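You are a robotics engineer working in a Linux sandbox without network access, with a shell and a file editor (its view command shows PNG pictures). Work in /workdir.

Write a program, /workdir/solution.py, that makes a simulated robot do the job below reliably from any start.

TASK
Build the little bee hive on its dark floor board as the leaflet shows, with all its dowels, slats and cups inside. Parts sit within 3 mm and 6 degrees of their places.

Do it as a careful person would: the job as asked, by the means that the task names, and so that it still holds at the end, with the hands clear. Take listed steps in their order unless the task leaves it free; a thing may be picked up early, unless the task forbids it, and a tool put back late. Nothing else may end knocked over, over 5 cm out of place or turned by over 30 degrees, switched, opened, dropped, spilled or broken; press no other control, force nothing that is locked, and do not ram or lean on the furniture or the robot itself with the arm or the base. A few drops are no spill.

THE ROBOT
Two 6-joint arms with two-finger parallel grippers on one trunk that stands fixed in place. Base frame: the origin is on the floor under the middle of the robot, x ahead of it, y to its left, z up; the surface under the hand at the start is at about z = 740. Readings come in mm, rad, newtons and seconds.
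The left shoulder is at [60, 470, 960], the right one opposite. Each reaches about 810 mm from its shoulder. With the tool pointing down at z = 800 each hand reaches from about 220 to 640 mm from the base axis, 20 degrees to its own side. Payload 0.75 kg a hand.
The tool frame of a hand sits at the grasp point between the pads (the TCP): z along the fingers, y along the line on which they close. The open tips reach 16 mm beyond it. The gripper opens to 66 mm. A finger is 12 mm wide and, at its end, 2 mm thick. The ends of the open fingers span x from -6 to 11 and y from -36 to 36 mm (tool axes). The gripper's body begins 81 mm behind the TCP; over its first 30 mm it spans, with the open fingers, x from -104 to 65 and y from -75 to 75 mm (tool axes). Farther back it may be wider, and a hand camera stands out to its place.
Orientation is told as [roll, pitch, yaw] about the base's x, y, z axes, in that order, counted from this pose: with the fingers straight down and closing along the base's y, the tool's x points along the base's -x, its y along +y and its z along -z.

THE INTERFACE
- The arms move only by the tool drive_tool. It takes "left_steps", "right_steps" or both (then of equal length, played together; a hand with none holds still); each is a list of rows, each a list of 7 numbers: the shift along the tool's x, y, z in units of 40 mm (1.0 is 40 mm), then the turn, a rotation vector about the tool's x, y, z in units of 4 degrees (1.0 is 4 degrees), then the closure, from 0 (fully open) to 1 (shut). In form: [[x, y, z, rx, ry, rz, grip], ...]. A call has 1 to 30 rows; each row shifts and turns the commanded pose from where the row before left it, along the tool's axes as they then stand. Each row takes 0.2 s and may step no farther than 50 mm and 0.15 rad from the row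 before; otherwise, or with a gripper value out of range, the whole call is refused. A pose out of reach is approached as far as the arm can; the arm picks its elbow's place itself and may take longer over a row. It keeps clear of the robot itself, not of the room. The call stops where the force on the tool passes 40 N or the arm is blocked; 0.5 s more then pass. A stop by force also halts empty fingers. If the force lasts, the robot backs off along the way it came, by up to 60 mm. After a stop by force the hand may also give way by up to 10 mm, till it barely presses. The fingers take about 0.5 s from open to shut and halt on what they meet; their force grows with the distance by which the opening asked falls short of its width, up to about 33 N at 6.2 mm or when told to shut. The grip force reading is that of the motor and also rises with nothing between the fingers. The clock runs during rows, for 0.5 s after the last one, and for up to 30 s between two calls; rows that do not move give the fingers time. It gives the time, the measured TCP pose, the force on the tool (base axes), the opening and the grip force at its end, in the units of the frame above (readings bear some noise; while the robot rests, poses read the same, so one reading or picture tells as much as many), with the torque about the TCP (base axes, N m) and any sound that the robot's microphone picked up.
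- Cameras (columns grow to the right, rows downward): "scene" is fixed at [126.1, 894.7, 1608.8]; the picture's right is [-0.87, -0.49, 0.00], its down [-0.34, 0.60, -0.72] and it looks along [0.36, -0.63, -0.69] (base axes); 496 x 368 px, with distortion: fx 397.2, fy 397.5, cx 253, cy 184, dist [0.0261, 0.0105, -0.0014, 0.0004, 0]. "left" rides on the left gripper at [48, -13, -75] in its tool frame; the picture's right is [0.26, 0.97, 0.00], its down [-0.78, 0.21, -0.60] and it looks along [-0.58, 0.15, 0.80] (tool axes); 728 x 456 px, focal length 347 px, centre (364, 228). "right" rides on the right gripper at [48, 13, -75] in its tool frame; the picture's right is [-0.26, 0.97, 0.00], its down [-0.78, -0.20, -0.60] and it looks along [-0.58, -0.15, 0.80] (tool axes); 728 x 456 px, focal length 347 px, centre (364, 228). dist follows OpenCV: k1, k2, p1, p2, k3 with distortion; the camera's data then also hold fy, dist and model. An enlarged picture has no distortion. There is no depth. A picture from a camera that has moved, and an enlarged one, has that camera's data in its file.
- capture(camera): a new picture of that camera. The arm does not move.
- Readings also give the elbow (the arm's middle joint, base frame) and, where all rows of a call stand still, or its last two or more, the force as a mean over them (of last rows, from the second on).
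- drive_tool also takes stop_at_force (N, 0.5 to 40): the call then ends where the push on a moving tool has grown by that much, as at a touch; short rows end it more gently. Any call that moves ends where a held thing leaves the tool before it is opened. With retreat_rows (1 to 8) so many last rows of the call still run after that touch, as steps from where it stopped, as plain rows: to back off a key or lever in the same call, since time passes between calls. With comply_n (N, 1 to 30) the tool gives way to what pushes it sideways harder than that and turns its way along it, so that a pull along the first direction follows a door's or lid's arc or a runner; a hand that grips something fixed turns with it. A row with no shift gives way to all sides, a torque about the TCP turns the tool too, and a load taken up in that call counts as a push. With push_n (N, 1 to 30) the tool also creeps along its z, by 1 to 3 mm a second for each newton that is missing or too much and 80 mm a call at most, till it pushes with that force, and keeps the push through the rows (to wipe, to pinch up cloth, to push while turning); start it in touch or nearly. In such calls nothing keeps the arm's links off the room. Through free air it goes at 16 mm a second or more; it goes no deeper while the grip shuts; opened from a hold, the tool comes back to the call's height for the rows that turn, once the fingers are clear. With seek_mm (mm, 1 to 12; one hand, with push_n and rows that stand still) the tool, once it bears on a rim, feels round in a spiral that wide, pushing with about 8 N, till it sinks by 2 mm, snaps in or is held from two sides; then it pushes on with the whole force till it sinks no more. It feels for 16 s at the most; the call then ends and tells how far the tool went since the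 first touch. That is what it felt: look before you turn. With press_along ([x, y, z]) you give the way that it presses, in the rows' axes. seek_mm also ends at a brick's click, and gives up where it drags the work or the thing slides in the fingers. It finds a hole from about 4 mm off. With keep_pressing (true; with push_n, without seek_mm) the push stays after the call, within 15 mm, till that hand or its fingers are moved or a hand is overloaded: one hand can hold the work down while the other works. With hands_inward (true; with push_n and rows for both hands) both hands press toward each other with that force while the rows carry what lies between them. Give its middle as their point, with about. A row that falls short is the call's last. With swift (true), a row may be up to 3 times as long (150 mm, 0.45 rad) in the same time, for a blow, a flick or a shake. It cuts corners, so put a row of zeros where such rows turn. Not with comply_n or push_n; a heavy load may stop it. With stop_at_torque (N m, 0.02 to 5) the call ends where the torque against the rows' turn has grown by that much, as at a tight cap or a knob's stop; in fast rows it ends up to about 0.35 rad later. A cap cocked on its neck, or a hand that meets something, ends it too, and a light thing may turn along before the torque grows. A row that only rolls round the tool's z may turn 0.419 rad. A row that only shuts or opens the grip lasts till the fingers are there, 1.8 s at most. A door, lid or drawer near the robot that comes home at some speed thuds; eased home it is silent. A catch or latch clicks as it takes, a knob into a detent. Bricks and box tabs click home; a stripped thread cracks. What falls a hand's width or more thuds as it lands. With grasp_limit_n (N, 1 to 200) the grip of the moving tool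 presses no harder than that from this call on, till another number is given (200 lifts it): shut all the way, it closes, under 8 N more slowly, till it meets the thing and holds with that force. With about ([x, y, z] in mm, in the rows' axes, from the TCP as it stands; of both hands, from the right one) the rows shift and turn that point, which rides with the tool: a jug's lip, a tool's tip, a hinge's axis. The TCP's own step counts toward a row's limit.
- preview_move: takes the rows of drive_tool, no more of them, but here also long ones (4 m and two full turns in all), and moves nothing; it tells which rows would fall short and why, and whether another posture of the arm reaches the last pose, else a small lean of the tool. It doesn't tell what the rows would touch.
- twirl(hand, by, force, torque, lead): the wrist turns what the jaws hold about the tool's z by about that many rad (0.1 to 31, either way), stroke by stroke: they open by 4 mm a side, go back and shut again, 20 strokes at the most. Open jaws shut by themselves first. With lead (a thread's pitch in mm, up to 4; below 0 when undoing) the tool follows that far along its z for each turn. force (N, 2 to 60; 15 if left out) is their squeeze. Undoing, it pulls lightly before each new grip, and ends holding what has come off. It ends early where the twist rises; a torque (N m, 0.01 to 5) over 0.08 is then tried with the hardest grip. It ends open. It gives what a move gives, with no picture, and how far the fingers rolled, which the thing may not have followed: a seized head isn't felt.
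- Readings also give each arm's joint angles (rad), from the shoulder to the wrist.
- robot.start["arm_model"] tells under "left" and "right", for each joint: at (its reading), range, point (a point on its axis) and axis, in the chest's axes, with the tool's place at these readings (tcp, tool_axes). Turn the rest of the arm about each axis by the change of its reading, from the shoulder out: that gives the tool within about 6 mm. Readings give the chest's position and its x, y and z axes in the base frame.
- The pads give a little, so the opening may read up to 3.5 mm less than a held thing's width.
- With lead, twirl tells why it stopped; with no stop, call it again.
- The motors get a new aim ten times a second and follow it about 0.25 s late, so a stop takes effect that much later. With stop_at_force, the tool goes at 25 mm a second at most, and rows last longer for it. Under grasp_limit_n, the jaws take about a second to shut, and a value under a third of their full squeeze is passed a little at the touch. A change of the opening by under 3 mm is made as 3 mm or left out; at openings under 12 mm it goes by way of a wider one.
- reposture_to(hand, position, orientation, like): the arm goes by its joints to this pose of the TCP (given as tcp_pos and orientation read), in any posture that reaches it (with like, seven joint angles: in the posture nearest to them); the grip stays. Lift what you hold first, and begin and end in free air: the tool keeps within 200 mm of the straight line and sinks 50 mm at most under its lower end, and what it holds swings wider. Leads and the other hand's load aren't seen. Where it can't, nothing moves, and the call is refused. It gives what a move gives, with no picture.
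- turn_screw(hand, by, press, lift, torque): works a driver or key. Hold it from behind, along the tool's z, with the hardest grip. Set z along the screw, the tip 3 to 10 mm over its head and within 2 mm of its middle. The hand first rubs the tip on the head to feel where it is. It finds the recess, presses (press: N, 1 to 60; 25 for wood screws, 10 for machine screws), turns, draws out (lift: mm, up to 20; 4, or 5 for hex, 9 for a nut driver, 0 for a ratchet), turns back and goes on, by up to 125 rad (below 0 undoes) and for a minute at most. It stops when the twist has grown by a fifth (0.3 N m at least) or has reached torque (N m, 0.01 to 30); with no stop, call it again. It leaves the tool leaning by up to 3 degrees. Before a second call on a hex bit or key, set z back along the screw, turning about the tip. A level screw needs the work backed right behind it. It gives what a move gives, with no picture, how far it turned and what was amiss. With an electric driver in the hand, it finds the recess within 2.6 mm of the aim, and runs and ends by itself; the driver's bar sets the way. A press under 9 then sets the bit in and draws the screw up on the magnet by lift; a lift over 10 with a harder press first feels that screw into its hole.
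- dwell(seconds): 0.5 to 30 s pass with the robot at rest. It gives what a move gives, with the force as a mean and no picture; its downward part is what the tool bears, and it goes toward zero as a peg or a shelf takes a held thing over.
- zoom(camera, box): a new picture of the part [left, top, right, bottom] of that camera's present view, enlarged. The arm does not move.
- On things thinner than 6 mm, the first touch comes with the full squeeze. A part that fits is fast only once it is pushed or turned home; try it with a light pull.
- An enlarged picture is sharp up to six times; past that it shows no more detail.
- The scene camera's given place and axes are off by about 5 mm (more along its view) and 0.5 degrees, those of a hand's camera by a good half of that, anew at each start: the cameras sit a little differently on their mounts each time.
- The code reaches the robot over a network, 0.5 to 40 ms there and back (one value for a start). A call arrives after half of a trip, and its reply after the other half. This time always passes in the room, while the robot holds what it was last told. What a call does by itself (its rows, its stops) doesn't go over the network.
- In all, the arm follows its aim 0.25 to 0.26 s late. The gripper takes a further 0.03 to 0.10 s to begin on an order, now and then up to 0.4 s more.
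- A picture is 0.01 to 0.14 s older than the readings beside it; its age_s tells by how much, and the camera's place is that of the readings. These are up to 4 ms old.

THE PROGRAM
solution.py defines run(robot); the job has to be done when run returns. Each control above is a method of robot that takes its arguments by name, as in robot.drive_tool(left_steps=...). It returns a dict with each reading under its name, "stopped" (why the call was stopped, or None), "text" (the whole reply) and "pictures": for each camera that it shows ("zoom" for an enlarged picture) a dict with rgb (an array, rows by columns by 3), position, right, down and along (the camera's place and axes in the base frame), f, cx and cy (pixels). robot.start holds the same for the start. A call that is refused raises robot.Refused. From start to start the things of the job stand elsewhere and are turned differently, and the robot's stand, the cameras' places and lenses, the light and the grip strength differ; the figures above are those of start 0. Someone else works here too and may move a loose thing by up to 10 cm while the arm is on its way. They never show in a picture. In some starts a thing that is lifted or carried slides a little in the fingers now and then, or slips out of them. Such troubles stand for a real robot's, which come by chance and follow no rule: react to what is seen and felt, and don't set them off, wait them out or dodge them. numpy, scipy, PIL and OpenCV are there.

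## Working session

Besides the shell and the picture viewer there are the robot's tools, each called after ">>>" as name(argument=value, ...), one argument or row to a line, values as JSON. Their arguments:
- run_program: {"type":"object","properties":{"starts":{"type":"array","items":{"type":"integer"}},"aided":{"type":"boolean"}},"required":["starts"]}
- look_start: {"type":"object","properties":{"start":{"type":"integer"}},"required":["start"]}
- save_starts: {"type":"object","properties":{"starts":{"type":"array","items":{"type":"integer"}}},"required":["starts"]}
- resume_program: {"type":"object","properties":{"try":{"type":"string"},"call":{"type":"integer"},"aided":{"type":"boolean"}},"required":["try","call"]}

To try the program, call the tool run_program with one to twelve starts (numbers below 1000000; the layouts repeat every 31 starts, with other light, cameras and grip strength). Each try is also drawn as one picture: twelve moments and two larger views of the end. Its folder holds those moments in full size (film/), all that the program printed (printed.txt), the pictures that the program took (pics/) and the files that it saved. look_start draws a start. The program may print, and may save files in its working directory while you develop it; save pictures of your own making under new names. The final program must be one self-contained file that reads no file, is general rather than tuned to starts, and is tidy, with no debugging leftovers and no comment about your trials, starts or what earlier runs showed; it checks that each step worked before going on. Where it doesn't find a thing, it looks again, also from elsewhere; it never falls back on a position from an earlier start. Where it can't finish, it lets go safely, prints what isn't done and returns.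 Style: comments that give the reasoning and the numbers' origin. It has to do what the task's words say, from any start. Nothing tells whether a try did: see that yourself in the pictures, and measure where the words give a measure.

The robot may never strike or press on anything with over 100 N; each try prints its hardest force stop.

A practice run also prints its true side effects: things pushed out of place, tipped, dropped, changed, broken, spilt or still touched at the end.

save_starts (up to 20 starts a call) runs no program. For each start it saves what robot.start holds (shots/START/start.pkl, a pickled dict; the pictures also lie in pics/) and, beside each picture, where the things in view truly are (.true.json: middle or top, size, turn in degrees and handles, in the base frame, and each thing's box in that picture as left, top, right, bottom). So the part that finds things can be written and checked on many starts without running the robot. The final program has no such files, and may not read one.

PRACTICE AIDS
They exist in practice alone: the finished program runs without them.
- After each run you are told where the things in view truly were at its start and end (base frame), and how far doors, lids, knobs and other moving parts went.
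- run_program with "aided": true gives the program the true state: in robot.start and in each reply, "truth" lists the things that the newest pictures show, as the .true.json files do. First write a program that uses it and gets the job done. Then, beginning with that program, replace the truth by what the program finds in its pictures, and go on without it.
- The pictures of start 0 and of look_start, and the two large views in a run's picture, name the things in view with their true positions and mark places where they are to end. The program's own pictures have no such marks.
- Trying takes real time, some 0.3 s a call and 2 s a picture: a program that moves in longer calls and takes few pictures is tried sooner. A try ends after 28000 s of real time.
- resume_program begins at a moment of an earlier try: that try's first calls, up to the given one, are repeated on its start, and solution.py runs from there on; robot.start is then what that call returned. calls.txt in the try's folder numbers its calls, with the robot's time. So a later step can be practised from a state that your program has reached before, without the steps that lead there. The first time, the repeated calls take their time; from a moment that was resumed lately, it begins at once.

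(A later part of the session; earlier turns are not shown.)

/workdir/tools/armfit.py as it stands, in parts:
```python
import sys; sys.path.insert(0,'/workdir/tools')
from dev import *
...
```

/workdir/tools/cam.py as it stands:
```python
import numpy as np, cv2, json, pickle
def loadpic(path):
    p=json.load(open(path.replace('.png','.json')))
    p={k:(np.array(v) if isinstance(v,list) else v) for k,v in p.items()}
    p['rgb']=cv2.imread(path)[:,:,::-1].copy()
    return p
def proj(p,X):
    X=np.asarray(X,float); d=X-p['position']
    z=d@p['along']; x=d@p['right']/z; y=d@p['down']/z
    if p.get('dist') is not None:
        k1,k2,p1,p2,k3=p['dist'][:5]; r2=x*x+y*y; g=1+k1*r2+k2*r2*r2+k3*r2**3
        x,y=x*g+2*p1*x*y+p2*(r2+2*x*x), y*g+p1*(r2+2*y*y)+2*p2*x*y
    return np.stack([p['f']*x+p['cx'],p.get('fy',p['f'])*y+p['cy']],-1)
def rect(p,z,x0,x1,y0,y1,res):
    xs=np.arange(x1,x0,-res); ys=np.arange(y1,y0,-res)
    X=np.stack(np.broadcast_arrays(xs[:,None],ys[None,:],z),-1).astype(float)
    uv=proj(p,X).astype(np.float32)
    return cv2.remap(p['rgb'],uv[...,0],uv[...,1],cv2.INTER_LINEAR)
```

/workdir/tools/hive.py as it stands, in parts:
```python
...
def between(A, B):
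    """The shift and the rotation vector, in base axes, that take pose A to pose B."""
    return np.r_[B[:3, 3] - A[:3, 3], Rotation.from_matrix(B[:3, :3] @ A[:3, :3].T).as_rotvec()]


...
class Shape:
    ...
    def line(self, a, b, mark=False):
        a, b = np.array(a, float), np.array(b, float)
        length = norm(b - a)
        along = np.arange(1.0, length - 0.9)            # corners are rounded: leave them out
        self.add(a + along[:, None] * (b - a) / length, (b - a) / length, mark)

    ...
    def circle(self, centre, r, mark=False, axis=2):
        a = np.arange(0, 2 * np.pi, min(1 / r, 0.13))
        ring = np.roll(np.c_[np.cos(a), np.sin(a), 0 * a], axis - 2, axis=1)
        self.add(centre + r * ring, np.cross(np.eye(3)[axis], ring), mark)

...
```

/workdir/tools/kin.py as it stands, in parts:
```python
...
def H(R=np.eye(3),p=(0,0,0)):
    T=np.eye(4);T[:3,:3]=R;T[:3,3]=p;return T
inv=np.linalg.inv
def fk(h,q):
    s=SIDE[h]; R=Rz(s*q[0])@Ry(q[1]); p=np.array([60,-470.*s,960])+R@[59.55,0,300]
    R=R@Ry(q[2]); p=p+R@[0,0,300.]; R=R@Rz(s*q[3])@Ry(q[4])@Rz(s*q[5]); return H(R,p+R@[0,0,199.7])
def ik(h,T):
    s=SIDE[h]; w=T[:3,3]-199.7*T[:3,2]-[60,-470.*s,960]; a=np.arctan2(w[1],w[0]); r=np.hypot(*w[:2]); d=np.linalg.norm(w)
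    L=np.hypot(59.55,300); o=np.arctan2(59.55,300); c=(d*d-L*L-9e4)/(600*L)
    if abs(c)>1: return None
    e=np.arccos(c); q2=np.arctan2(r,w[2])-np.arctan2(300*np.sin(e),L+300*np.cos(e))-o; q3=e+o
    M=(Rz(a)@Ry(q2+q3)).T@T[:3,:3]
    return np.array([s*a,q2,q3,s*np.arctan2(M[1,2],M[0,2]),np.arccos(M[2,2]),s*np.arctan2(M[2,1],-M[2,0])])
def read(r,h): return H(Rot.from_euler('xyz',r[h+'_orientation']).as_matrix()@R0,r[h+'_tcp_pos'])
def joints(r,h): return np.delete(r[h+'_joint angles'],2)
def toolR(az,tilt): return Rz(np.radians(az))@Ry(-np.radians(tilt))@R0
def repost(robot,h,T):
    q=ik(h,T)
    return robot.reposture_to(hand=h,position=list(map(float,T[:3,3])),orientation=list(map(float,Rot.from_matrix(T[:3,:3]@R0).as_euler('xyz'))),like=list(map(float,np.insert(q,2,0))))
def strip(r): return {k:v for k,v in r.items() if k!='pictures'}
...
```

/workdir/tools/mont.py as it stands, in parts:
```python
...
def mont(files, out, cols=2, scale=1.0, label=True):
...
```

View /workdir/view/a.png

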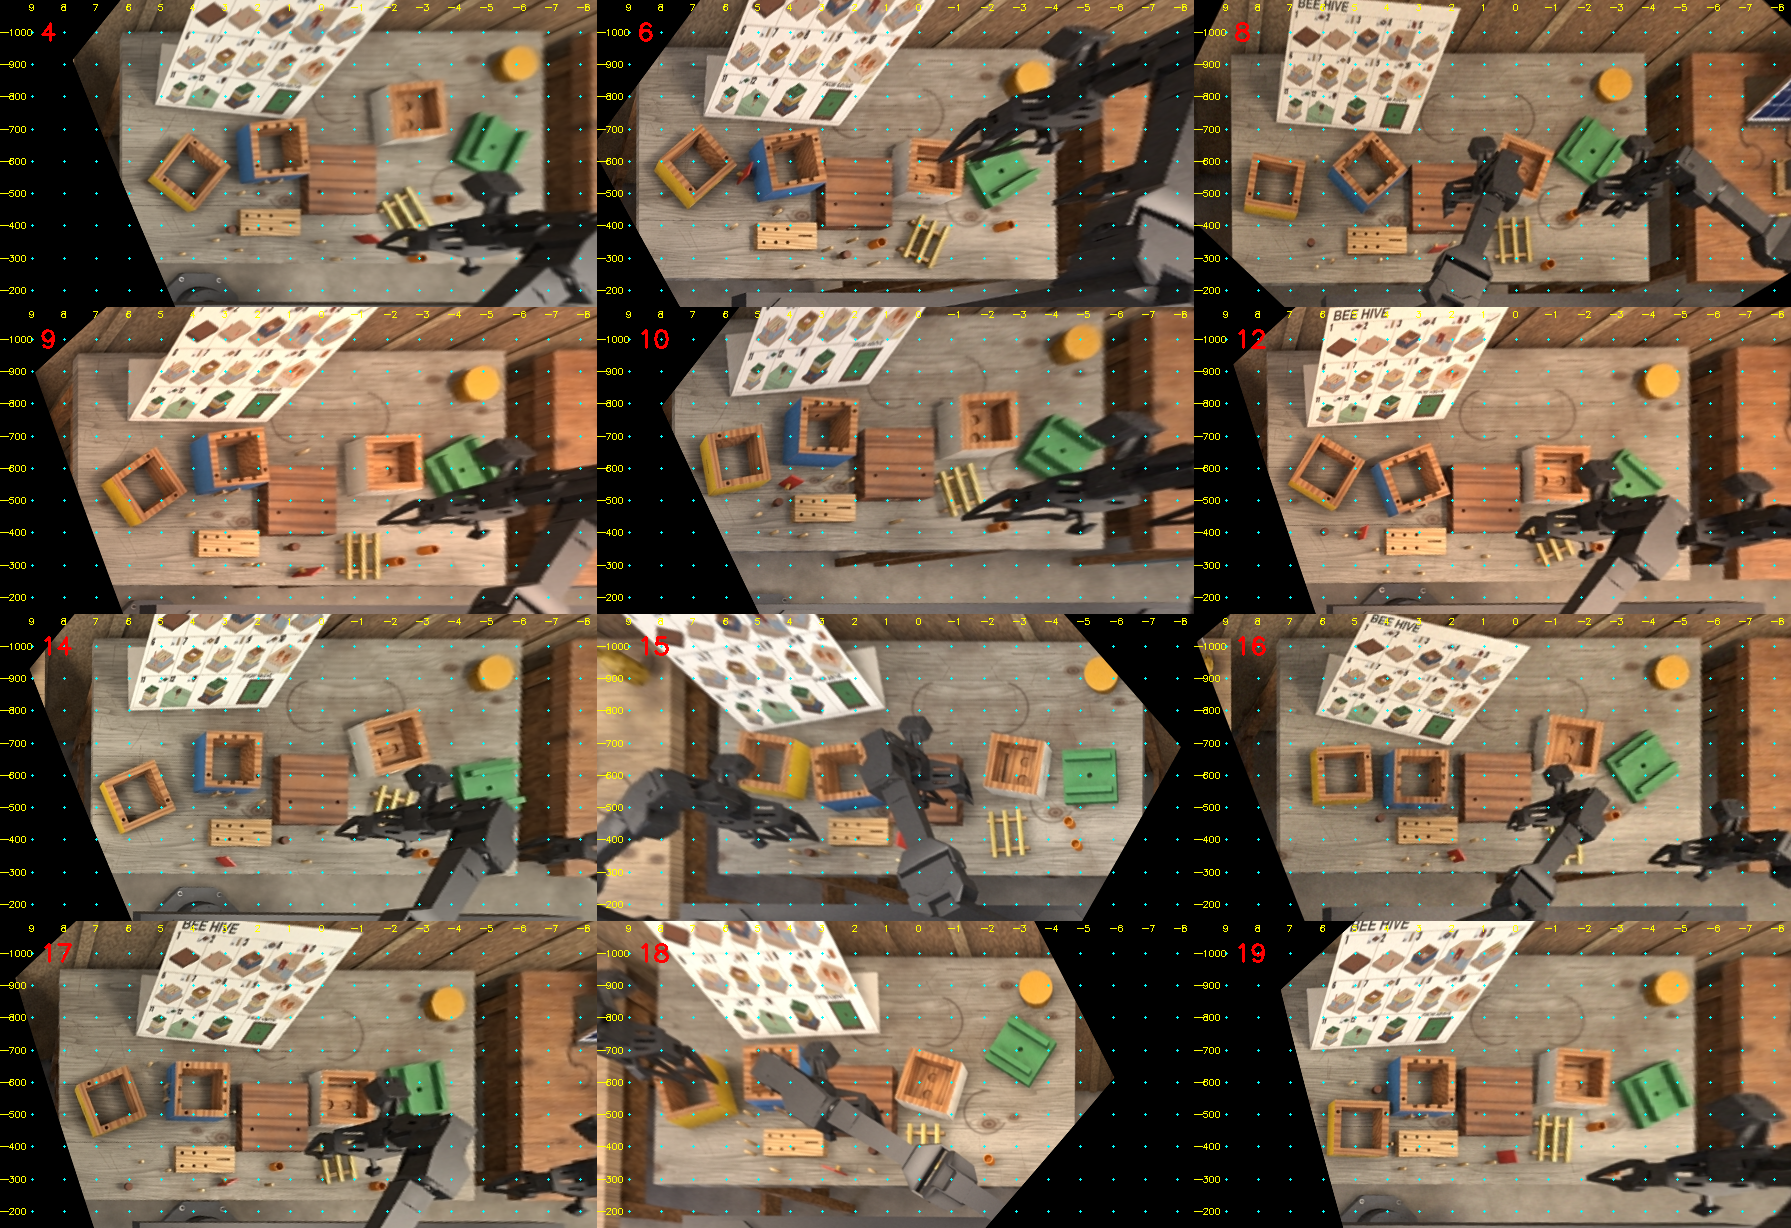

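```bash
cd /workdir && cat > solution.py <<'E'
import sys,os; sys.path.insert(0,'/workdir/tools')
from kin import *
def run(robot):
    s=int(os.getcwd().split('start')[-1]); rng=np.random.default_rng(s); log=[]
    poses={'left':[H(toolR(0,0),[330,470,960]),H(toolR(-30,10),[560,250,950]),H(toolR(-20,35),[640,200,990])],
           'right':[H(toolR(0,0),[380,-470,900]),H(toolR(10,10),[600,-400,900]),H(toolR(20,40),[720,-400,930])]}
    for k in range(3):
        aim={}; c={}; c0={}; dirs={}
        for h in SIDE:
            aim[h]=poses[h][k]; r=repost(robot,h,aim[h]); c[h]=ik(h,aim[h]); c0[h]=c[h].copy(); dirs[h]=np.ones(6)
        for n in range(70):
            steps={}
            for h in SIDE:
                flip=rng.random(6)<.12; dirs[h][flip]*=-1
                far=np.abs(c[h]-c0[h])>np.radians(2.5); dirs[h][far]=-np.sign(c[h]-c0[h])[far]
                c[h]=c[h]+dirs[h]*np.radians(rng.choice([0,.03,.08,.2,.5,1.],6))*(n%10!=9)
                T=fk(h,c[h]); D=inv(aim[h])@T; aim[h]=T
                steps[h+'_steps']=[[*map(float,D[:3,3]/40),*map(float,Rot.from_matrix(D[:3,:3]).as_rotvec()/np.radians(4)),0]]
            r=robot.drive_tool(**steps)
            log.append((k,{h:c[h].copy() for h in SIDE},strip(r)))
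    pickle.dump(log,open('log.pkl','wb'))
E
```

```text
(no output)
```

>>> run_program(
  starts=[0,1,2],
)

```text
start 0: the program ran to its end; ended at 167 s after 216 calls; force stops 0; side effects: none; picture: runs/008_start0/film.png
truly, at the start (base frame, mm): nest box middle [560.0, 358.0, 770.0], turned -83.0 degrees; brood box middle [562.0, 583.0, 765.0], turned 46.0 degrees; honey box middle [553.0, -85.0, 762.0], turned -94.0 degrees; hive lid middle [664.0, -291.0, 759.0], turned 109.0 degrees; hive dowel middle [295.0, 409.0, 755.0], turned 66.0 degrees; hive dowel middle [354.0, 120.0, 755.0], turned -124.0 degrees; hive dowel middle [282.0, 331.0, 755.0], turned 144.0 degrees; hive dowel middle [328.0, 192.0, 755.0], turned 146.0 degrees; hive dowel middle [673.0, 140.0, 755.0], turned 144.0 degrees; hive dowel middle [423.0, 298.0, 755.0], turned -6.0 degrees; entrance plate middle [350.0, 462.0, 765.0], turned 173.0 degrees; bamboo slat middle [368.0, -52.0, 756.0], turned -93.0 degrees; bamboo slat middle [366.0, -93.0, 756.0], turned -93.0 degrees; bamboo slat middle [364.0, -134.0, 756.0], turned -93.0 degrees; feeder cup middle [438.0, -220.0, 753.0], turned -124.0 degrees; feeder cup middle [343.0, -224.0, 753.0], turned 143.0 degrees
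truly, at the end (base frame, mm): nest box middle [560.0, 358.0, 770.0], turned -83.0 degrees; brood box middle [562.0, 583.0, 765.0], turned 46.0 degrees; honey box middle [553.0, -85.0, 762.0], turned -94.0 degrees; hive lid middle [664.0, -291.0, 759.0], turned 109.0 degrees; hive dowel middle [295.0, 409.0, 755.0], turned 66.0 degrees; hive dowel middle [354.0, 120.0, 755.0], turned -124.0 degrees; hive dowel middle [282.0, 331.0, 755.0], turned 144.0 degrees; hive dowel middle [328.0, 192.0, 755.0], turned 146.0 degrees; hive dowel middle [673.0, 140.0, 755.0], turned 144.0 degrees; hive dowel middle [423.0, 298.0, 755.0], turned -6.0 degrees; entrance plate middle [350.0, 462.0, 765.0], turned 173.0 degrees; bamboo slat middle [368.0, -52.0, 756.0], turned -93.0 degrees; bamboo slat middle [366.0, -93.0, 756.0], turned -93.0 degrees; vent bung middle [414.0, 529.0, 754.0], turned 51.0 degrees; wax cake middle [840.0, -410.0, 755.0], turned -90.0 degrees; hive floor middle [493.0, 120.0, 755.0], turned -90.0 degrees

start 1: the program ran to its end; ended at 163 s after 216 calls; force stops 0; side effects: none; picture: runs/008_start1/film.png
truly, at the start (base frame, mm): nest box middle [526.0, 340.0, 770.0], turned -5.0 degrees; brood box middle [468.0, 590.0, 765.0], turned 87.0 degrees; honey box middle [600.0, -99.0, 762.0], turned -87.0 degrees; hive lid middle [648.0, -305.0, 759.0], turned -77.0 degrees; hive dowel middle [361.0, 204.0, 755.0], turned -99.0 degrees; hive dowel middle [532.0, 473.0, 755.0], turned -110.0 degrees; hive dowel middle [294.0, 185.0, 755.0], turned -33.0 degrees; hive dowel middle [345.0, 501.0, 755.0], turned -19.0 degrees; hive dowel middle [345.0, 441.0, 755.0], turned 40.0 degrees; hive dowel middle [290.0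, 97.0, 755.0], turned 30.0 degrees; entrance plate middle [281.0, 359.0, 765.0], turned 62.0 degrees; bamboo slat middle [386.0, -58.0, 756.0], turned -97.0 degrees; bamboo slat middle [381.0, -99.0, 756.0], turned -97.0 degrees; bamboo slat middle [376.0, -140.0, 756.0], turned -97.0 degrees; feeder cup middle [439.0, -286.0, 753.0], turned 139.0 degrees; feeder cup middle [272.0, -158.0, 753.0], turned -18.0 degrees
truly, at the end (base frame, mm): nest box middle [526.0, 340.0, 770.0], turned -5.0 degrees; brood box middle [468.0, 590.0, 765.0], turned 87.0 degrees; honey box middle [600.0, -99.0, 762.0], turned -87.0 degrees; hive lid middle [648.0, -305.0, 759.0], turned -77.0 degrees; hive dowel middle [361.0, 204.0, 755.0], turned -99.0 degrees; hive dowel middle [532.0, 473.0, 755.0], turned -110.0 degrees; hive dowel middle [294.0, 185.0, 755.0], turned -33.0 degrees; hive dowel middle [345.0, 501.0, 755.0], turned -19.0 degrees; hive dowel middle [345.0, 441.0, 755.0], turned 40.0 degrees; hive dowel middle [290.0, 97.0, 755.0], turned 30.0 degrees; entrance plate middle [281.0, 359.0, 765.0], turned 62.0 degrees; bamboo slat middle [386.0, -58.0, 756.0], turned -97.0 degrees; bamboo slat middle [381.0, -99.0, 756.0], turned -97.0 degrees; feeder cup middle [439.0, -286.0, 753.0], turned 139.0 degrees; vent bung middle [289.0, 416.0, 754.0], turned -46.0 degrees; wax cake middle [840.0, -410.0, 755.0], turned -90.0 degrees

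start 2: the program ran to its end; ended at 165 s after 216 calls; force stops 0; side effects: none; picture: runs/008_start2/film.png
truly, at the start (base frame, mm): nest box middle [562.0, 387.0, 770.0], turned -5.0 degrees; brood box middle [520.0, 643.0, 765.0], turned 94.0 degrees; honey box middle [582.0, -92.0, 762.0], turned -102.0 degrees; hive lid middle [625.0, -333.0, 759.0], turned -80.0 degrees; hive dowel middle [367.0, 570.0, 755.0], turned -20.0 degrees; hive dowel middle [300.0, 358.0, 755.0], turned 68.0 degrees; hive dowel middle [311.0, 469.0, 755.0], turned 119.0 degrees; hive dowel middle [365.0, 38.0, 755.0], turned 133.0 degrees; hive dowel middle [310.0, 135.0, 755.0], turned 134.0 degrees; hive dowel middle [379.0, 495.0, 755.0], turned 150.0 degrees; entrance plate middle [286.0, 255.0, 765.0], turned -141.0 degrees; bamboo slat middle [347.0, -70.0, 756.0], turned -71.0 degrees; bamboo slat middle [361.0, -109.0, 756.0], turned -71.0 degrees; bamboo slat middle [375.0, -148.0, 756.0], turned -71.0 degrees; feeder cup middle [335.0, -260.0, 753.0], turned -74.0 degrees; feeder cup middle [395.0, -256.0, 753.0], turned 86.0 degrees
truly, at the end (base frame, mm): nest box middle [562.0, 387.0, 770.0], turned -5.0 degrees; brood box middle [520.0, 643.0, 765.0], turned 94.0 degrees; honey box middle [582.0, -92.0, 762.0], turned -102.0 degrees; hive lid middle [625.0, -333.0, 759.0], turned -80.0 degrees; hive dowel middle [367.0, 570.0, 755.0], turned -20.0 degrees; hive dowel middle [300.0, 358.0, 755.0], turned 68.0 degrees; hive dowel middle [311.0, 469.0, 755.0], turned 119.0 degrees; hive dowel middle [365.0, 38.0, 755.0], turned 133.0 degrees; hive dowel middle [310.0, 135.0, 755.0], turned 134.0 degrees; hive dowel middle [379.0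, 495.0, 755.0], turned 150.0 degrees; entrance plate middle [286.0, 255.0, 765.0], turned -141.0 degrees; bamboo slat middle [347.0, -70.0, 756.0], turned -71.0 degrees; bamboo slat middle [361.0, -109.0, 756.0], turned -71.0 degrees; bamboo slat middle [375.0, -148.0, 756.0], turned -71.0 degrees; feeder cup middle [395.0, -256.0, 753.0], turned 86.0 degrees; vent bung middle [441.0, 398.0, 754.0], turned -90.0 degrees
```

```bash
cd /workdir && cat > tools/plot.py <<'E'
import numpy as np, cv2
COL=[(200,0,0),(0,0,220),(0,150,0),(0,140,220),(180,0,180),(120,120,0)]
def panel(series,title='',w=300,h=200,line=True):
    im=np.full((h,w,3),255,np.uint8)
    X=np.concatenate([np.asarray(s[0],float) for s in series]); Y=np.concatenate([np.asarray(s[1],float) for s in series])
    x0,x1,y0,y1=X.min(),X.max()+1e-9,Y.min(),Y.max()+1e-9
    f=lambda x,y:np.c_[40+(np.asarray(x)-x0)/(x1-x0)*(w-48),h-15-(np.asarray(y)-y0)/(y1-y0)*(h-32)].astype(np.int32)
    for y in np.linspace(y0,y1,5):
        p=f([x0,x1],[y,y]); cv2.line(im,tuple(map(int,p[0])),tuple(map(int,p[1])),(225,225,225)); cv2.putText(im,f'{y:.2f}',(0,int(p[0,1])+3),0,.35,(0,0,0))
    for k,s in enumerate(series):
        p=f(s[0],s[1])
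        if line: cv2.polylines(im,[p],False,COL[k%6],1,cv2.LINE_AA)
        for a in p: cv2.circle(im,tuple(map(int,a)),1 if line else 2,COL[k%6],-1)
    cv2.putText(im,title,(40,11),0,.4,(0,0,0)); cv2.putText(im,f'{x0:.2f}',(35,h-2),0,.35,(0,0,0)); cv2.putText(im,f'{x1:.2f}',(w-45,h-2),0,.35,(0,0,0))
    return im
E
cat > /tmp/l.py <<'E'
import sys; sys.path.insert(0,'/workdir/tools')
from meas import *; from plot import panel
ims=[]
for s,h in ((0,'left'),(1,'right')):
    log=pickle.load(open(f'/workdir/runs/008_start{s}/log.pkl','rb'))
    for k in range(3):
        L=[l for l in log if l[0]==k]; c=np.degrees([l[1][h] for l in L]); q=np.degrees([ik(h,read(l[2],h)) for l in L]); qj=np.degrees([joints(l[2],h) for l in L])
        print((q-qj).mean(0),(q-qj).std(0), np.diff([l[2]['clock'] for l in L]).mean())
        for j in range(6): ims.append(panel([(c[:,j]-c[0,j],q[:,j]-c[0,j])],f'{s}{h} p{k} j{j} read vs cmd'))
mont(ims,'/workdir/view/a.png',6)
E
python3 /tmp/l.py
```

```text
[ 0.004 -0.003  0.03   0.003 -0.05   0.05 ] [0.047 0.041 0.038 0.05  0.046 0.068] 0.7478260869565216
[ 0.011 -0.011  0.045  0.007 -0.077  0.037] [0.038 0.052 0.073 0.046 0.077 0.063] 0.7449275362318841
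[ 0.006 -0.017  0.025 -0.018 -0.06   0.065] [0.04  0.049 0.085 0.066 0.078 0.079] 0.7579710144927534
[-0.008 -0.012  0.019  0.007 -0.056  0.029] [0.044 0.048 0.055 0.048 0.059 0.066] 0.7347826086956523
[ 0.003 -0.018  0.045  0.004 -0.065  0.044] [0.039 0.045 0.066 0.054 0.068 0.062] 0.7376811594202899
[-0.004 -0.016  0.018  0.017 -0.055  0.038] [0.037 0.046 0.069 0.084 0.079 0.108] 0.728985507246377
```

View /workdir/view/a.png

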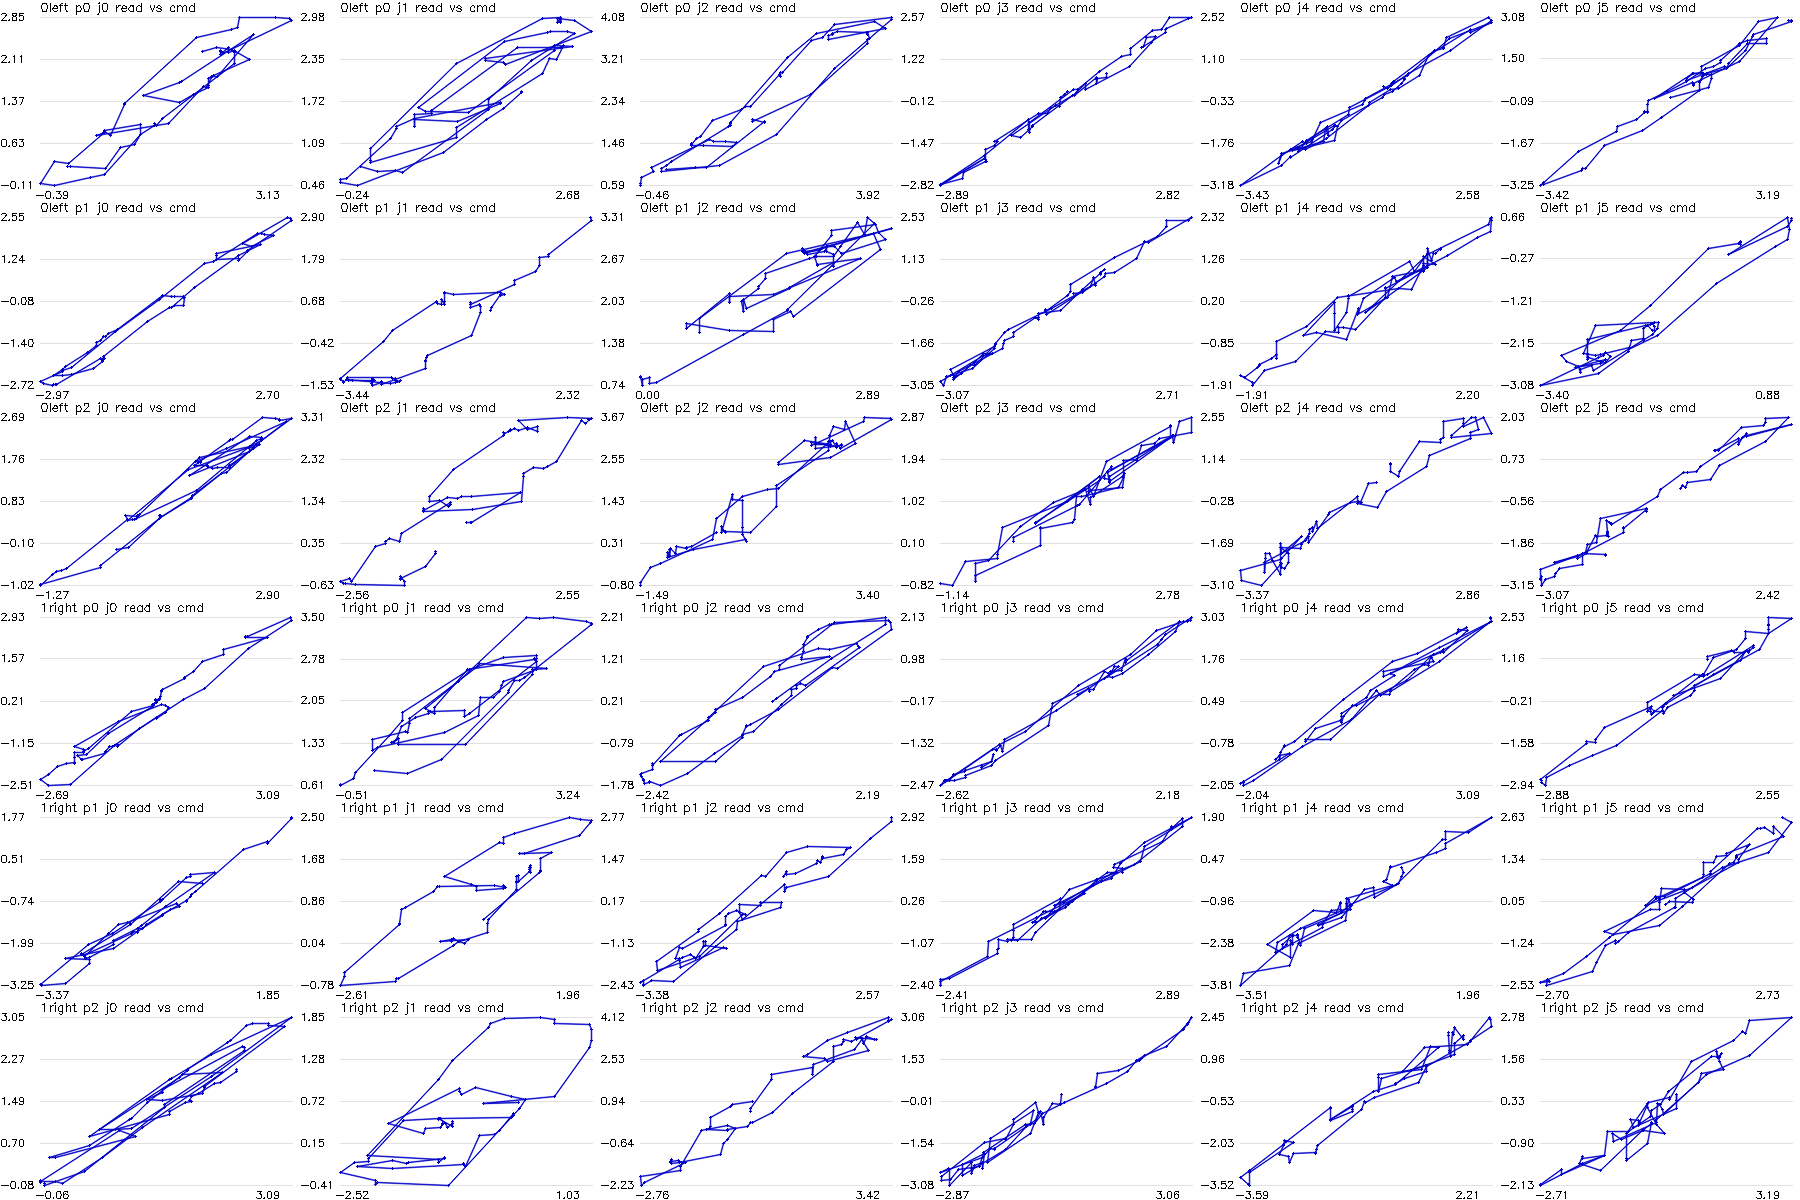

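```bash
cd /workdir && cat > /tmp/l.py <<'E'
import sys; sys.path.insert(0,'/workdir/tools')
from meas import *; from plot import panel
np.set_printoptions(precision=2,suppress=True,linewidth=200)
s,h,k=0,'left',1
log=pickle.load(open(f'/workdir/runs/008_start{s}/log.pkl','rb'))
L=[l for l in log if l[0]==k]; c=np.degrees([l[1][h] for l in L]); q=np.degrees([ik(h,read(l[2],h)) for l in L]); qj=np.degrees([joints(l[2],h) for l in L])
for n in range(1,42): print(n,c[n]-c[n-1],qj[n]-qj[n-1],q[n]-q[n-1],qj[n]-c[n], round(L[n][2]['clock']-L[n-1][2]['clock'],2))
print(L[5][2])
Q=np.array([joints(l[2],h) for l in log])
for j in range(6): print(j,np.abs(np.exp(2j*np.pi*Q[:,j]/(2*np.pi/4096)).mean()))
E
python3 /tmp/l.py
```

```text
1 [0.5  0.03 0.   0.2  0.5  0.  ] [0.69 0.11 0.   0.   0.4  0.  ] [ 0.65  0.07  0.02  0.    0.43 -0.03] [-0.15  0.52  0.76 -0.23 -0.16  0.01] 0.7
2 [1.   0.2  0.03 0.5  0.08 0.  ] [0.92 0.29 0.   0.63 0.52 0.  ] [ 0.98  0.35 -0.14  0.54  0.54  0.03] [-0.23  0.61  0.73 -0.1   0.28  0.01] 0.8
3 [0.5  0.   0.   0.03 0.5  0.  ] [0.4  0.   0.   0.   0.29 0.  ] [ 0.36 -0.05  0.09  0.1   0.15 -0.07] [-0.33  0.61  0.73 -0.13  0.07  0.01] 0.7
4 [-1.    0.08  0.08  0.2   0.   -0.03] [-0.29  0.11  0.    0.11  0.17  0.  ] [-0.27  0.03  0.03  0.03  0.18  0.01] [ 0.38  0.64  0.65 -0.21  0.24  0.04] 0.7
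5 [ 0.   -0.08  0.    0.5   0.2  -0.5 ] [ 0.    0.    0.    0.4  -0.11 -0.06] [-0.09  0.06 -0.09  0.48 -0.03 -0.1 ] [ 0.38  0.72  0.65 -0.31 -0.08  0.48] 0.8
6 [ 0.   -0.08  0.08  0.2  -0.2  -1.  ] [-0.23  0.   -0.06  0.57  0.23 -1.32] [-0.12 -0.01  0.02  0.54  0.22 -1.27] [0.15 0.8  0.51 0.06 0.35 0.16] 0.8
7 [ 0.5  -1.    1.    0.08  0.   -0.5 ] [ 0.    0.    0.69  0.   -0.4  -0.63] [ 0.03 -0.03  0.72 -0.03 -0.39 -0.56] [-0.35  1.8   0.2  -0.02 -0.05  0.03] 0.8
8 [ 0.  -0.2  0.5  1.   0.  -1. ] [ 0.   -0.11  0.46  0.8   0.11 -0.46] [-0.05  0.03  0.37  0.86  0.15 -0.56] [-0.35  1.89  0.16 -0.22  0.07  0.57] 0.7
9 [0. 0. 0. 0. 0. 0.] [0.   0.   0.11 0.   0.   0.  ] [ 0.01 -0.01  0.02 -0.   -0.01  0.01] [-0.35  1.89  0.27 -0.22  0.07  0.57] 0.8
10 [ 0.2   0.    1.   -0.08 -0.2   0.08] [ 0.34 -0.17  1.2   0.   -0.52 -0.23] [ 0.28 -0.22  1.32 -0.11 -0.58 -0.14] [-0.2   1.71  0.48 -0.14 -0.25  0.27] 0.7
11 [ 0.    0.   -0.08 -0.5  -0.2   0.2 ] [ 0.    0.    0.    0.    0.11 -0.11] [ 0.01 -0.06  0.1   0.    0.02 -0.1 ] [-0.2   1.71  0.56  0.36  0.06 -0.05] 0.7
12 [ 1.   -0.08 -0.03  0.   -1.    0.03] [ 0.97  0.    0.   -0.29 -0.52  0.  ] [ 0.95  0.12 -0.27 -0.22 -0.22 -0.14] [-0.23  1.79  0.59  0.08  0.55 -0.08] 0.7
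13 [-0.03  0.   -0.08 -0.2  -0.5   0.  ] [ 0.    0.   -0.11 -0.29 -0.52  0.  ] [ 0.07 -0.14  0.2  -0.3  -0.75  0.06] [-0.2   1.79  0.55 -0.01  0.53 -0.08] 1.0
14 [-0.08 -0.08 -0.2  -1.   -0.5   0.2 ] [ 0.    0.   -0.17 -0.63 -0.46  0.  ] [ 0.05  0.04 -0.37 -0.72 -0.36  0.08] [-0.12  1.87  0.58  0.36  0.57 -0.28] 0.7
15 [-1.   -0.03 -0.08 -1.    0.    0.03] [-0.69  0.   -0.11 -0.97 -0.52  0.  ] [-0.83  0.04 -0.16 -0.89 -0.42 -0.11] [ 0.19  1.9   0.55  0.39  0.06 -0.31] 0.7
16 [ 0.  -1.  -0.2  0.   0.   1. ] [-0.11 -0.8  -0.11 -0.23  0.17  0.63] [-0.01 -0.76 -0.   -0.24  0.08  0.81] [ 0.08  2.1   0.63  0.16  0.23 -0.68] 0.7
17 [ 0.2  -0.2  -0.08 -0.08 -0.08  0.08] [ 0.   -0.34  0.   -0.17 -0.06  0.4 ] [-0.09 -0.29 -0.03 -0.13 -0.1   0.13] [-0.12  1.96  0.71  0.06  0.25 -0.36] 0.8
18 [ 0.5  -1.   -0.5  -0.5  -0.2   0.03] [ 0.29 -0.86 -0.29 -0.52 -0.23  0.11] [ 0.37 -0.98 -0.23 -0.52 -0.14  0.15] [-0.33  2.1   0.92  0.05  0.22 -0.27] 0.7
19 [0. 0. 0. 0. 0. 0.] [0. 0. 0. 0. 0. 0.] [-0.   -0.02 -0.06  0.02 -0.03 -0.  ] [-0.33  2.1   0.92  0.05  0.22 -0.27] 0.7
20 [-0.2   0.08 -0.08  0.   -0.03 -0.08] [ 0.    0.   -0.17  0.    0.    0.  ] [ 0.01 -0.03 -0.13  0.03 -0.07  0.  ] [-0.13  2.02  0.83  0.05  0.25 -0.19] 0.8
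21 [-0.08  0.    0.    0.03 -0.2  -1.  ] [ 0.   -0.11  0.   -0.11 -0.17 -0.23] [ 0.05 -0.05 -0.03 -0.17 -0.23 -0.07] [-0.05  1.9   0.83 -0.1   0.28  0.58] 0.7
22 [-0.08  0.   -0.2   1.   -0.08 -0.2 ] [ 0.11  0.   -0.23  0.92 -0.11 -0.52] [-0.01  0.01 -0.19  0.95  0.03 -0.63] [ 0.14  1.9   0.8  -0.18  0.25  0.26] 0.7
23 [-1.    0.08  0.03  0.08  0.2   0.2 ] [-0.92  0.    0.    0.17 -0.23 -0.06] [-0.88  0.08 -0.16  0.28 -0.17 -0.05] [ 0.22  1.82  0.77 -0.09 -0.18  0.  ] 0.8
24 [-0.2   1.    0.    0.03  0.    0.08] [-0.06  0.   -0.11 -0.06  0.11  0.  ] [-0.04 -0.11  0.2  -0.24 -0.07  0.03] [ 0.37  0.82  0.66 -0.17 -0.07 -0.08] 0.9
25 [-1.    0.2   0.03  0.    0.2   0.5 ] [-1.15  0.    0.    0.    0.29  0.06] [-1.15  0.06 -0.14  0.04  0.38  0.15] [ 0.22  0.62  0.63 -0.17  0.02 -0.52] 0.7
26 [-1.    0.03  0.5  -1.    0.5   0.03] [-0.97  0.11  0.34 -0.8   0.34  0.23] [-0.98  0.01  0.3  -0.8   0.21  0.17] [ 0.25  0.71  0.47  0.02 -0.14 -0.32] 0.9
27 [-1.   -0.08  0.   -1.    0.5   0.2 ] [-1.09  0.   -0.11 -0.8   0.8   0.11] [-1.14 -0.01  0.03 -0.7   0.75  0.03] [ 0.16  0.79  0.36  0.22  0.17 -0.4 ] 0.8
28 [-0.2  -0.03  0.5  -0.08  0.2   0.  ] [-0.11  0.    0.29  0.    0.    0.  ] [-0.11 -0.03  0.38 -0.11 -0.02 -0.03] [ 0.24  0.82  0.14  0.3  -0.03 -0.4 ] 0.7
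29 [0. 0. 0. 0. 0. 0.] [-0.11  0.    0.11  0.    0.    0.  ] [-0.01  0.06 -0.07 -0.02  0.13 -0.01] [ 0.13  0.82  0.26  0.3  -0.03 -0.4 ] 0.7
30 [-0.5   0.    0.   -0.2   0.08  0.  ] [-0.29  0.    0.17 -0.4   0.    0.29] [-0.34  0.06  0.18 -0.37 -0.    0.27] [ 0.34  0.82  0.43  0.1  -0.11 -0.12] 0.8
31 [ 0.08 -0.08 -0.08  0.    0.2   0.08] [-0.11  0.    0.    0.    0.    0.  ] [-0.05 -0.02  0.05 -0.01 -0.03  0.07] [ 0.15  0.9   0.51  0.1  -0.31 -0.2 ] 0.7
32 [ 0.2   0.    0.   -0.5   0.5   0.08] [ 0.    0.    0.11 -0.69  0.69  0.  ] [-0.05  0.01  0.07 -0.7   0.79 -0.11] [-0.05  0.9   0.63 -0.09 -0.13 -0.28] 0.7
33 [ 0.03 -0.03 -0.08 -0.08  0.    0.03] [0.   0.   0.   0.   0.17 0.  ] [ 0.01  0.03 -0.05  0.02  0.26 -0.01] [-0.08  0.93  0.71 -0.01  0.04 -0.31] 0.7
34 [ 0.03 -1.   -0.2  -0.2   0.    0.  ] [ 0.    0.    0.   -0.23  0.    0.  ] [ 0.01  0.   -0.02 -0.29 -0.03  0.09] [-0.11  1.93  0.91 -0.04  0.04 -0.31] 0.8
35 [ 0.03  0.03  0.   -0.2   1.   -0.03] [ 0.    0.    0.   -0.17  0.92  0.  ] [ 0.   -0.09  0.05 -0.13  0.84  0.06] [-0.14  1.9   0.91 -0.01 -0.04 -0.28] 0.9
36 [ 0.    0.08  0.03  0.    0.5  -0.03] [ 0.    0.    0.   -0.11  0.4   0.  ] [-0.02  0.   -0.06 -0.06  0.45 -0.02] [-0.14  1.82  0.88 -0.12 -0.14 -0.25] 0.8
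37 [ 1.    0.5   1.    0.5   0.2  -0.08] [ 0.8  -0.11  0.4   0.57  0.17  0.  ] [ 0.82 -0.01  0.36  0.56  0.14 -0.01] [-0.34  1.2   0.28 -0.05 -0.17 -0.17] 0.7
38 [ 0.08 -0.03 -1.    0.2   0.03  0.  ] [ 0.    0.   -0.29  0.34  0.23  0.  ] [-0.    0.05 -0.38  0.29  0.37 -0.02] [-0.42  1.23  0.99  0.09  0.03 -0.17] 0.8
39 [0. 0. 0. 0. 0. 0.] [ 0.    0.   -0.11  0.    0.11  0.  ] [ 0.01 -0.06  0.04  0.02 -0.09  0.01] [-0.42  1.23  0.88  0.09  0.15 -0.17] 0.7
40 [-0.03 -0.03  0.03  0.2  -0.03  0.  ] [0. 0. 0. 0. 0. 0.] [ 0.01  0.03 -0.06 -0.    0.04  0.01] [-0.39  1.26  0.85 -0.11  0.18 -0.17] 0.7
41 [ 0.    0.    0.2  -0.2  -0.03 -1.  ] [ 0.11  0.    0.   -0.11 -0.23 -0.29] [ 0.05 -0.03  0.04 -0.06 -0.15 -0.33] [-0.28  1.26  0.65 -0.02 -0.02  0.55] 0.7
{'stopped': None, 'text': "clock: 64.0\nleft_tcp_pos: [543.9, 233.2, 934.7]\nleft_orientation: [-0.03, -0.124, -0.548]\nleft_wrist_force: [-0.7, 0.7, 0.2]\nleft_torque: [0.01, -0.05, 0.07]\nleft_finger_gap: 66.0\nleft_finger_force: 0.1\nleft_joint angles: [0.44, 0.597, 0.0, 1.115, 0.044, 1.312, -0.12]\nleft_elbow: [257.0, 376.8, 1175.0]\nright_tcp_pos: [602.3, -400.5, 867.5]\nright_orientation: [0.019, -0.138, 0.154]\nright_wrist_force: [0.2, 0.1, -1.2]\nright_torque: [-0.06, 0.07, 0.03]\nright_finger_gap: 66.0\nright_finger_force: 0.1\nright_joint angles: [0.119, 0.674, 0.0, 1.208, 0.026, 1.122, -0.047]\nright_elbow: [292.0, -442.0, 1157.0]\nleft joints allow a turn about the tool's z of: [2.793, -3.142]\nright joints allow a turn about the tool's z of: [2.967, -2.967]\nchest position: [0.2, -0.0, 960.0]\nchest axes: [[1.0, 0.0, 0.0], [0.0, 1.0, 0.0], [0.0, 0.0, 1.0]]", 'clock': 64.0, 'left_tcp_pos': [543.9, 233.2, 934.7], 'left_orientation': [-0.03, -0.124, -0.548], 'left_wrist_force': [-0.7, 0.7, 0.2], 'left_torque': [0.01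, -0.05, 0.07], 'left_finger_gap': 66.0, 'left_finger_force': 0.1, 'left_joint angles': [0.44, 0.597, 0.0, 1.115, 0.044, 1.312, -0.12], 'left_elbow': [257.0, 376.8, 1175.0], 'right_tcp_pos': [602.3, -400.5, 867.5], 'right_orientation': [0.019, -0.138, 0.154], 'right_wrist_force': [0.2, 0.1, -1.2], 'right_torque': [-0.06, 0.07, 0.03], 'right_finger_gap': 66.0, 'right_finger_force': 0.1, 'right_joint angles': [0.119, 0.674, 0.0, 1.208, 0.026, 1.122, -0.047], 'right_elbow': [292.0, -442.0, 1157.0], "left joints allow a turn about the tool's z of": [2.793, -3.142], "right joints allow a turn about the tool's z of": [2.967, -2.967], 'chest position': [0.2, -0.0, 960.0], 'chest axes': [[1.0, 0.0, 0.0], [0.0, 1.0, 0.0], [0.0, 0.0, 1.0]]}
0 0.13914179899575377
1 0.11061624758883364
2 0.09112602966698043
3 0.03667714101045504
4 0.08135099910239098
5 0.1453929236335564
```

```bash
cd /workdir && cat > solution.py <<'E'
import sys,os; sys.path.insert(0,'/workdir/tools')
from kin import *
def run(robot):
    s=int(os.getcwd().split('start')[-1]); rng=np.random.default_rng(s); log=[]
    aim={'left':H(toolR(-20,20),[560,200,930]),'right':H(toolR(10,25),[680,-400,900])}
    home=dict(aim)
    for h in SIDE: r=repost(robot,h,aim[h])
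    def go(tag,f):
        steps={}
        for h in SIDE:
            rows=[]
            for T in f(h):
                D=inv(aim[h])@T; aim[h]=T
                rows.append([*map(float,D[:3,3]/40),*map(float,Rot.from_matrix(D[:3,:3]).as_rotvec()/np.radians(4)),0])
            steps[h+'_steps']=rows
        r=robot.drive_tool(**steps); log.append((tag,dict(aim),strip(r))); return r
    def off(h,d): return H(p=d)@home[h]
    def jo(h,d,o=(0,0,0)): return fk(h,ik(h,off(h,o))+np.radians(d))
    # same approach, with small changes of the end point
    for n in range(12):
        o=rng.normal(0,1,3)*(n>5)
        go('fastz',lambda h:[off(h,o+[0,0,z]) for z in (20,20,10,0)])
    for n in range(12):
        o=rng.normal(0,1,3)*(n>5)
        go('slowj',lambda h:[jo(h,np.array([1.5,-2.5,-2,1.5,1.5,1.5])*a,o) for a in (1,1,.8,.6,.4,.2,.1,0)])
    for n in range(12):
        o=rng.normal(0,1,3)*(n>5)
        go('fastj',lambda h:[jo(h,np.array([1.5,-2.5,-2,1.5,1.5,1.5])*a,o) for a in (1,1,0)])
    band=np.array([.45,.9,.55,.45,.55,.6])
    for n in range(14):
        o=rng.normal(0,1.5,3)
        go('dither',lambda h:[jo(h,band*a*(-1)**k,o) for k,a in enumerate((3.5,3.2,2.9,2.6,2.3,2,1.8,1.6,1.4,1.2,1,0))])
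    for n in range(14):
        o=rng.normal(0,1.5,3)
        go('dither2',lambda h:[jo(h,band*a*(-1)**k,o) for k,a in enumerate((2,1.8,1.6,1.4,1.2,1.1,1,.9,0)) for _ in range(2)])
    for n in range(14):
        o=rng.normal(0,1.5,3)
        go('dither3',lambda h:[jo(h,band*a*(-1)**k,o) for k,a in enumerate((2,2,2,2,1.7,1.7,1.5,1.5,1.3,1.3,0))])
    # shoulder alone, in small steps, then the waist alone
    go('pre',lambda h:[jo(h,np.array([-2,-3,0,0,0,0])),jo(h,np.zeros(6))])
    for n in range(16): go('sh',lambda h:[jo(h,np.array([0,.1*(n+1),0,0,0,0]))])
    for n in range(16): go('wa',lambda h:[jo(h,np.array([.05*(n+1),1.6,0,0,0,0]))])
    for n in range(16): go('wr',lambda h:[jo(h,np.array([.8,1.6,0,0,.08*(n+1),0]))])
    pickle.dump(log,open('log.pkl','wb'))
E
cat > /tmp/l.py <<'E'
import sys; sys.path.insert(0,'/workdir/tools')
from meas import *; import hive as hv
np.set_printoptions(precision=2,suppress=True,linewidth=200)
for s in (0,1):
  log=pickle.load(open(f'/workdir/runs/009_start{s}/log.pkl','rb'))
  for h in SIDE:
    for tag in ('fastz','slowj','fastj','dither','dither2','dither3'):
        e=np.array([hv.between(l[1][h],read(l[2],h))*[1,1,1,57.3,57.3,57.3] for l in log if l[0]==tag])[1:]
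        print(s,h[0],tag,e.mean(0),e[:5].std(0,ddof=1),e[5:].std(0,ddof=1))
    for tag in ('sh','wa','wr'):
        p=np.array([l[2][h+'_tcp_pos'] for l in log if l[0]==tag]); 
        if s==0: print(tag); print((p-p[0]).T)
E
```

```text
(no output)
```

>>> run_program(
  starts=[0,1],
)

```text
start 0: the program crashed; ended at 60 s after 39 calls; force stops 0; side effects: none; picture: runs/009_start0/film.png
truly, at the start (base frame, mm): nest box middle [560.0, 358.0, 770.0], turned -83.0 degrees; brood box middle [562.0, 583.0, 765.0], turned 46.0 degrees; honey box middle [553.0, -85.0, 762.0], turned -94.0 degrees; hive lid middle [664.0, -291.0, 759.0], turned 109.0 degrees; hive dowel middle [295.0, 409.0, 755.0], turned 66.0 degrees; hive dowel middle [354.0, 120.0, 755.0], turned -124.0 degrees; hive dowel middle [282.0, 331.0, 755.0], turned 144.0 degrees; hive dowel middle [328.0, 192.0, 755.0], turned 146.0 degrees; hive dowel middle [673.0, 140.0, 755.0], turned 144.0 degrees; hive dowel middle [423.0, 298.0, 755.0], turned -6.0 degrees; entrance plate middle [350.0, 462.0, 765.0], turned 173.0 degrees; bamboo slat middle [368.0, -52.0, 756.0], turned -93.0 degrees; bamboo slat middle [366.0, -93.0, 756.0], turned -93.0 degrees; bamboo slat middle [364.0, -134.0, 756.0], turned -93.0 degrees; feeder cup middle [438.0, -220.0, 753.0], turned -124.0 degrees; feeder cup middle [343.0, -224.0, 753.0], turned 143.0 degrees
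truly, at the end (base frame, mm): nest box middle [560.0, 358.0, 770.0], turned -83.0 degrees; brood box middle [562.0, 583.0, 765.0], turned 46.0 degrees; honey box middle [553.0, -85.0, 762.0], turned -94.0 degrees; hive lid middle [664.0, -291.0, 759.0], turned 109.0 degrees; hive dowel middle [295.0, 409.0, 755.0], turned 66.0 degrees; hive dowel middle [354.0, 120.0, 755.0], turned -124.0 degrees; hive dowel middle [282.0, 331.0, 755.0], turned 144.0 degrees; hive dowel middle [328.0, 192.0, 755.0], turned 146.0 degrees; hive dowel middle [673.0, 140.0, 755.0], turned 144.0 degrees; hive dowel middle [423.0, 298.0, 755.0], turned -6.0 degrees; entrance plate middle [350.0, 462.0, 765.0], turned 173.0 degrees; bamboo slat middle [368.0, -52.0, 756.0], turned -93.0 degrees; bamboo slat middle [366.0, -93.0, 756.0], turned -93.0 degrees; vent bung middle [414.0, 529.0, 754.0], turned 51.0 degrees; hive floor middle [493.0, 120.0, 755.0], turned -90.0 degrees; wax cake middle [840.0, -410.0, 755.0], turned -90.0 degrees
Traceback (most recent call last):
  File "solution.py", line 32, in run
    go('dither',lambda h:[jo(h,band*a*(-1)**k,o) for k,a in enumerate((3.5,3.2,2.9,2.6,2.3,2,1.8,1.6,1.4,1.2,1,0))])
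    ~~^^^^^^^^^^^^^^^^^^^^^^^^^^^^^^^^^^^^^^^^^^^^^^^^^^^^^^^^^^^^^^^^^^^^^^^^^^^^^^^^^^^^^^^^^^^^^^^^^^^^^^^^^^^^^^
  File "solution.py", line 16, in go
    r=robot.drive_tool(**steps); log.append((tag,dict(aim),strip(r))); return r
Refused: row 1 steps farther than a row can; nothing moved

start 1: the program crashed; ended at 58 s after 39 calls; force stops 0; side effects: none; picture: runs/009_start1/film.png
truly, at the start (base frame, mm): nest box middle [526.0, 340.0, 770.0], turned -5.0 degrees; brood box middle [468.0, 590.0, 765.0], turned 87.0 degrees; honey box middle [600.0, -99.0, 762.0], turned -87.0 degrees; hive lid middle [648.0, -305.0, 759.0], turned -77.0 degrees; hive dowel middle [361.0, 204.0, 755.0], turned -99.0 degrees; hive dowel middle [532.0, 473.0, 755.0], turned -110.0 degrees; hive dowel middle [294.0, 185.0, 755.0], turned -33.0 degrees; hive dowel middle [345.0, 501.0, 755.0], turned -19.0 degrees; hive dowel middle [345.0, 441.0, 755.0], turned 40.0 degrees; hive dowel middle [290.0, 97.0, 755.0], turned 30.0 degrees; entrance plate middle [281.0, 359.0, 765.0], turned 62.0 degrees; bamboo slat middle [386.0, -58.0, 756.0], turned -97.0 degrees; bamboo slat middle [381.0, -99.0, 756.0], turned -97.0 degrees; bamboo slat middle [376.0, -140.0, 756.0], turned -97.0 degrees; feeder cup middle [439.0, -286.0, 753.0], turned 139.0 degrees; feeder cup middle [272.0, -158.0, 753.0], turned -18.0 degrees
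truly, at the end (base frame, mm): nest box middle [526.0, 340.0, 770.0], turned -5.0 degrees; brood box middle [468.0, 590.0, 765.0], turned 87.0 degrees; honey box middle [600.0, -99.0, 762.0], turned -87.0 degrees; hive lid middle [648.0, -305.0, 759.0], turned -77.0 degrees; hive dowel middle [361.0, 204.0, 755.0], turned -99.0 degrees; hive dowel middle [532.0, 473.0, 755.0], turned -110.0 degrees; hive dowel middle [294.0, 185.0, 755.0], turned -33.0 degrees; hive dowel middle [345.0, 501.0, 755.0], turned -19.0 degrees; hive dowel middle [345.0, 441.0, 755.0], turned 40.0 degrees; hive dowel middle [290.0, 97.0, 755.0], turned 30.0 degrees; entrance plate middle [281.0, 359.0, 765.0], turned 62.0 degrees; bamboo slat middle [386.0, -58.0, 756.0], turned -97.0 degrees; bamboo slat middle [381.0, -99.0, 756.0], turned -97.0 degrees; feeder cup middle [439.0, -286.0, 753.0], turned 139.0 degrees; vent bung middle [289.0, 416.0, 754.0], turned -46.0 degrees; hive floor middle [493.0, 120.0, 755.0], turned -90.0 degrees
Traceback (most recent call last):
  File "solution.py", line 32, in run
    go('dither',lambda h:[jo(h,band*a*(-1)**k,o) for k,a in enumerate((3.5,3.2,2.9,2.6,2.3,2,1.8,1.6,1.4,1.2,1,0))])
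    ~~^^^^^^^^^^^^^^^^^^^^^^^^^^^^^^^^^^^^^^^^^^^^^^^^^^^^^^^^^^^^^^^^^^^^^^^^^^^^^^^^^^^^^^^^^^^^^^^^^^^^^^^^^^^^^^
  File "solution.py", line 16, in go
    r=robot.drive_tool(**steps); log.append((tag,dict(aim),strip(r))); return r
Refused: row 1 steps farther than a row can; nothing moved
```

```bash
python3 /tmp/l.py
```

```text
Traceback (most recent call last):
  File "/tmp/l.py", line 5, in <module>
    log=pickle.load(open(f'/workdir/runs/009_start{s}/log.pkl','rb'))
                    ~~~~^^^^^^^^^^^^^^^^^^^^^^^^^^^^^^^^^^^^^^^^^^^^
FileNotFoundError: [Errno 2] No such file or directory: '/workdir/runs/009_start0/log.pkl'
```

```bash
cd /workdir && sed -i 's/band=np.array(\[.45,.9,.55,.45,.55,.6\])/band=np.array([.45,.8,-.55,.45,-.55,.6])/; s/(3.5,3.2,2.9,2.6,2.3,2,1.8/(3.2,3,2.8,2.6,2.3,2,1.8/' solution.py && sed -i 's/009_start/010_start/; s/for s in (0,1):/for s in (0,):/' /tmp/l.py
```

```text
(no output)
```

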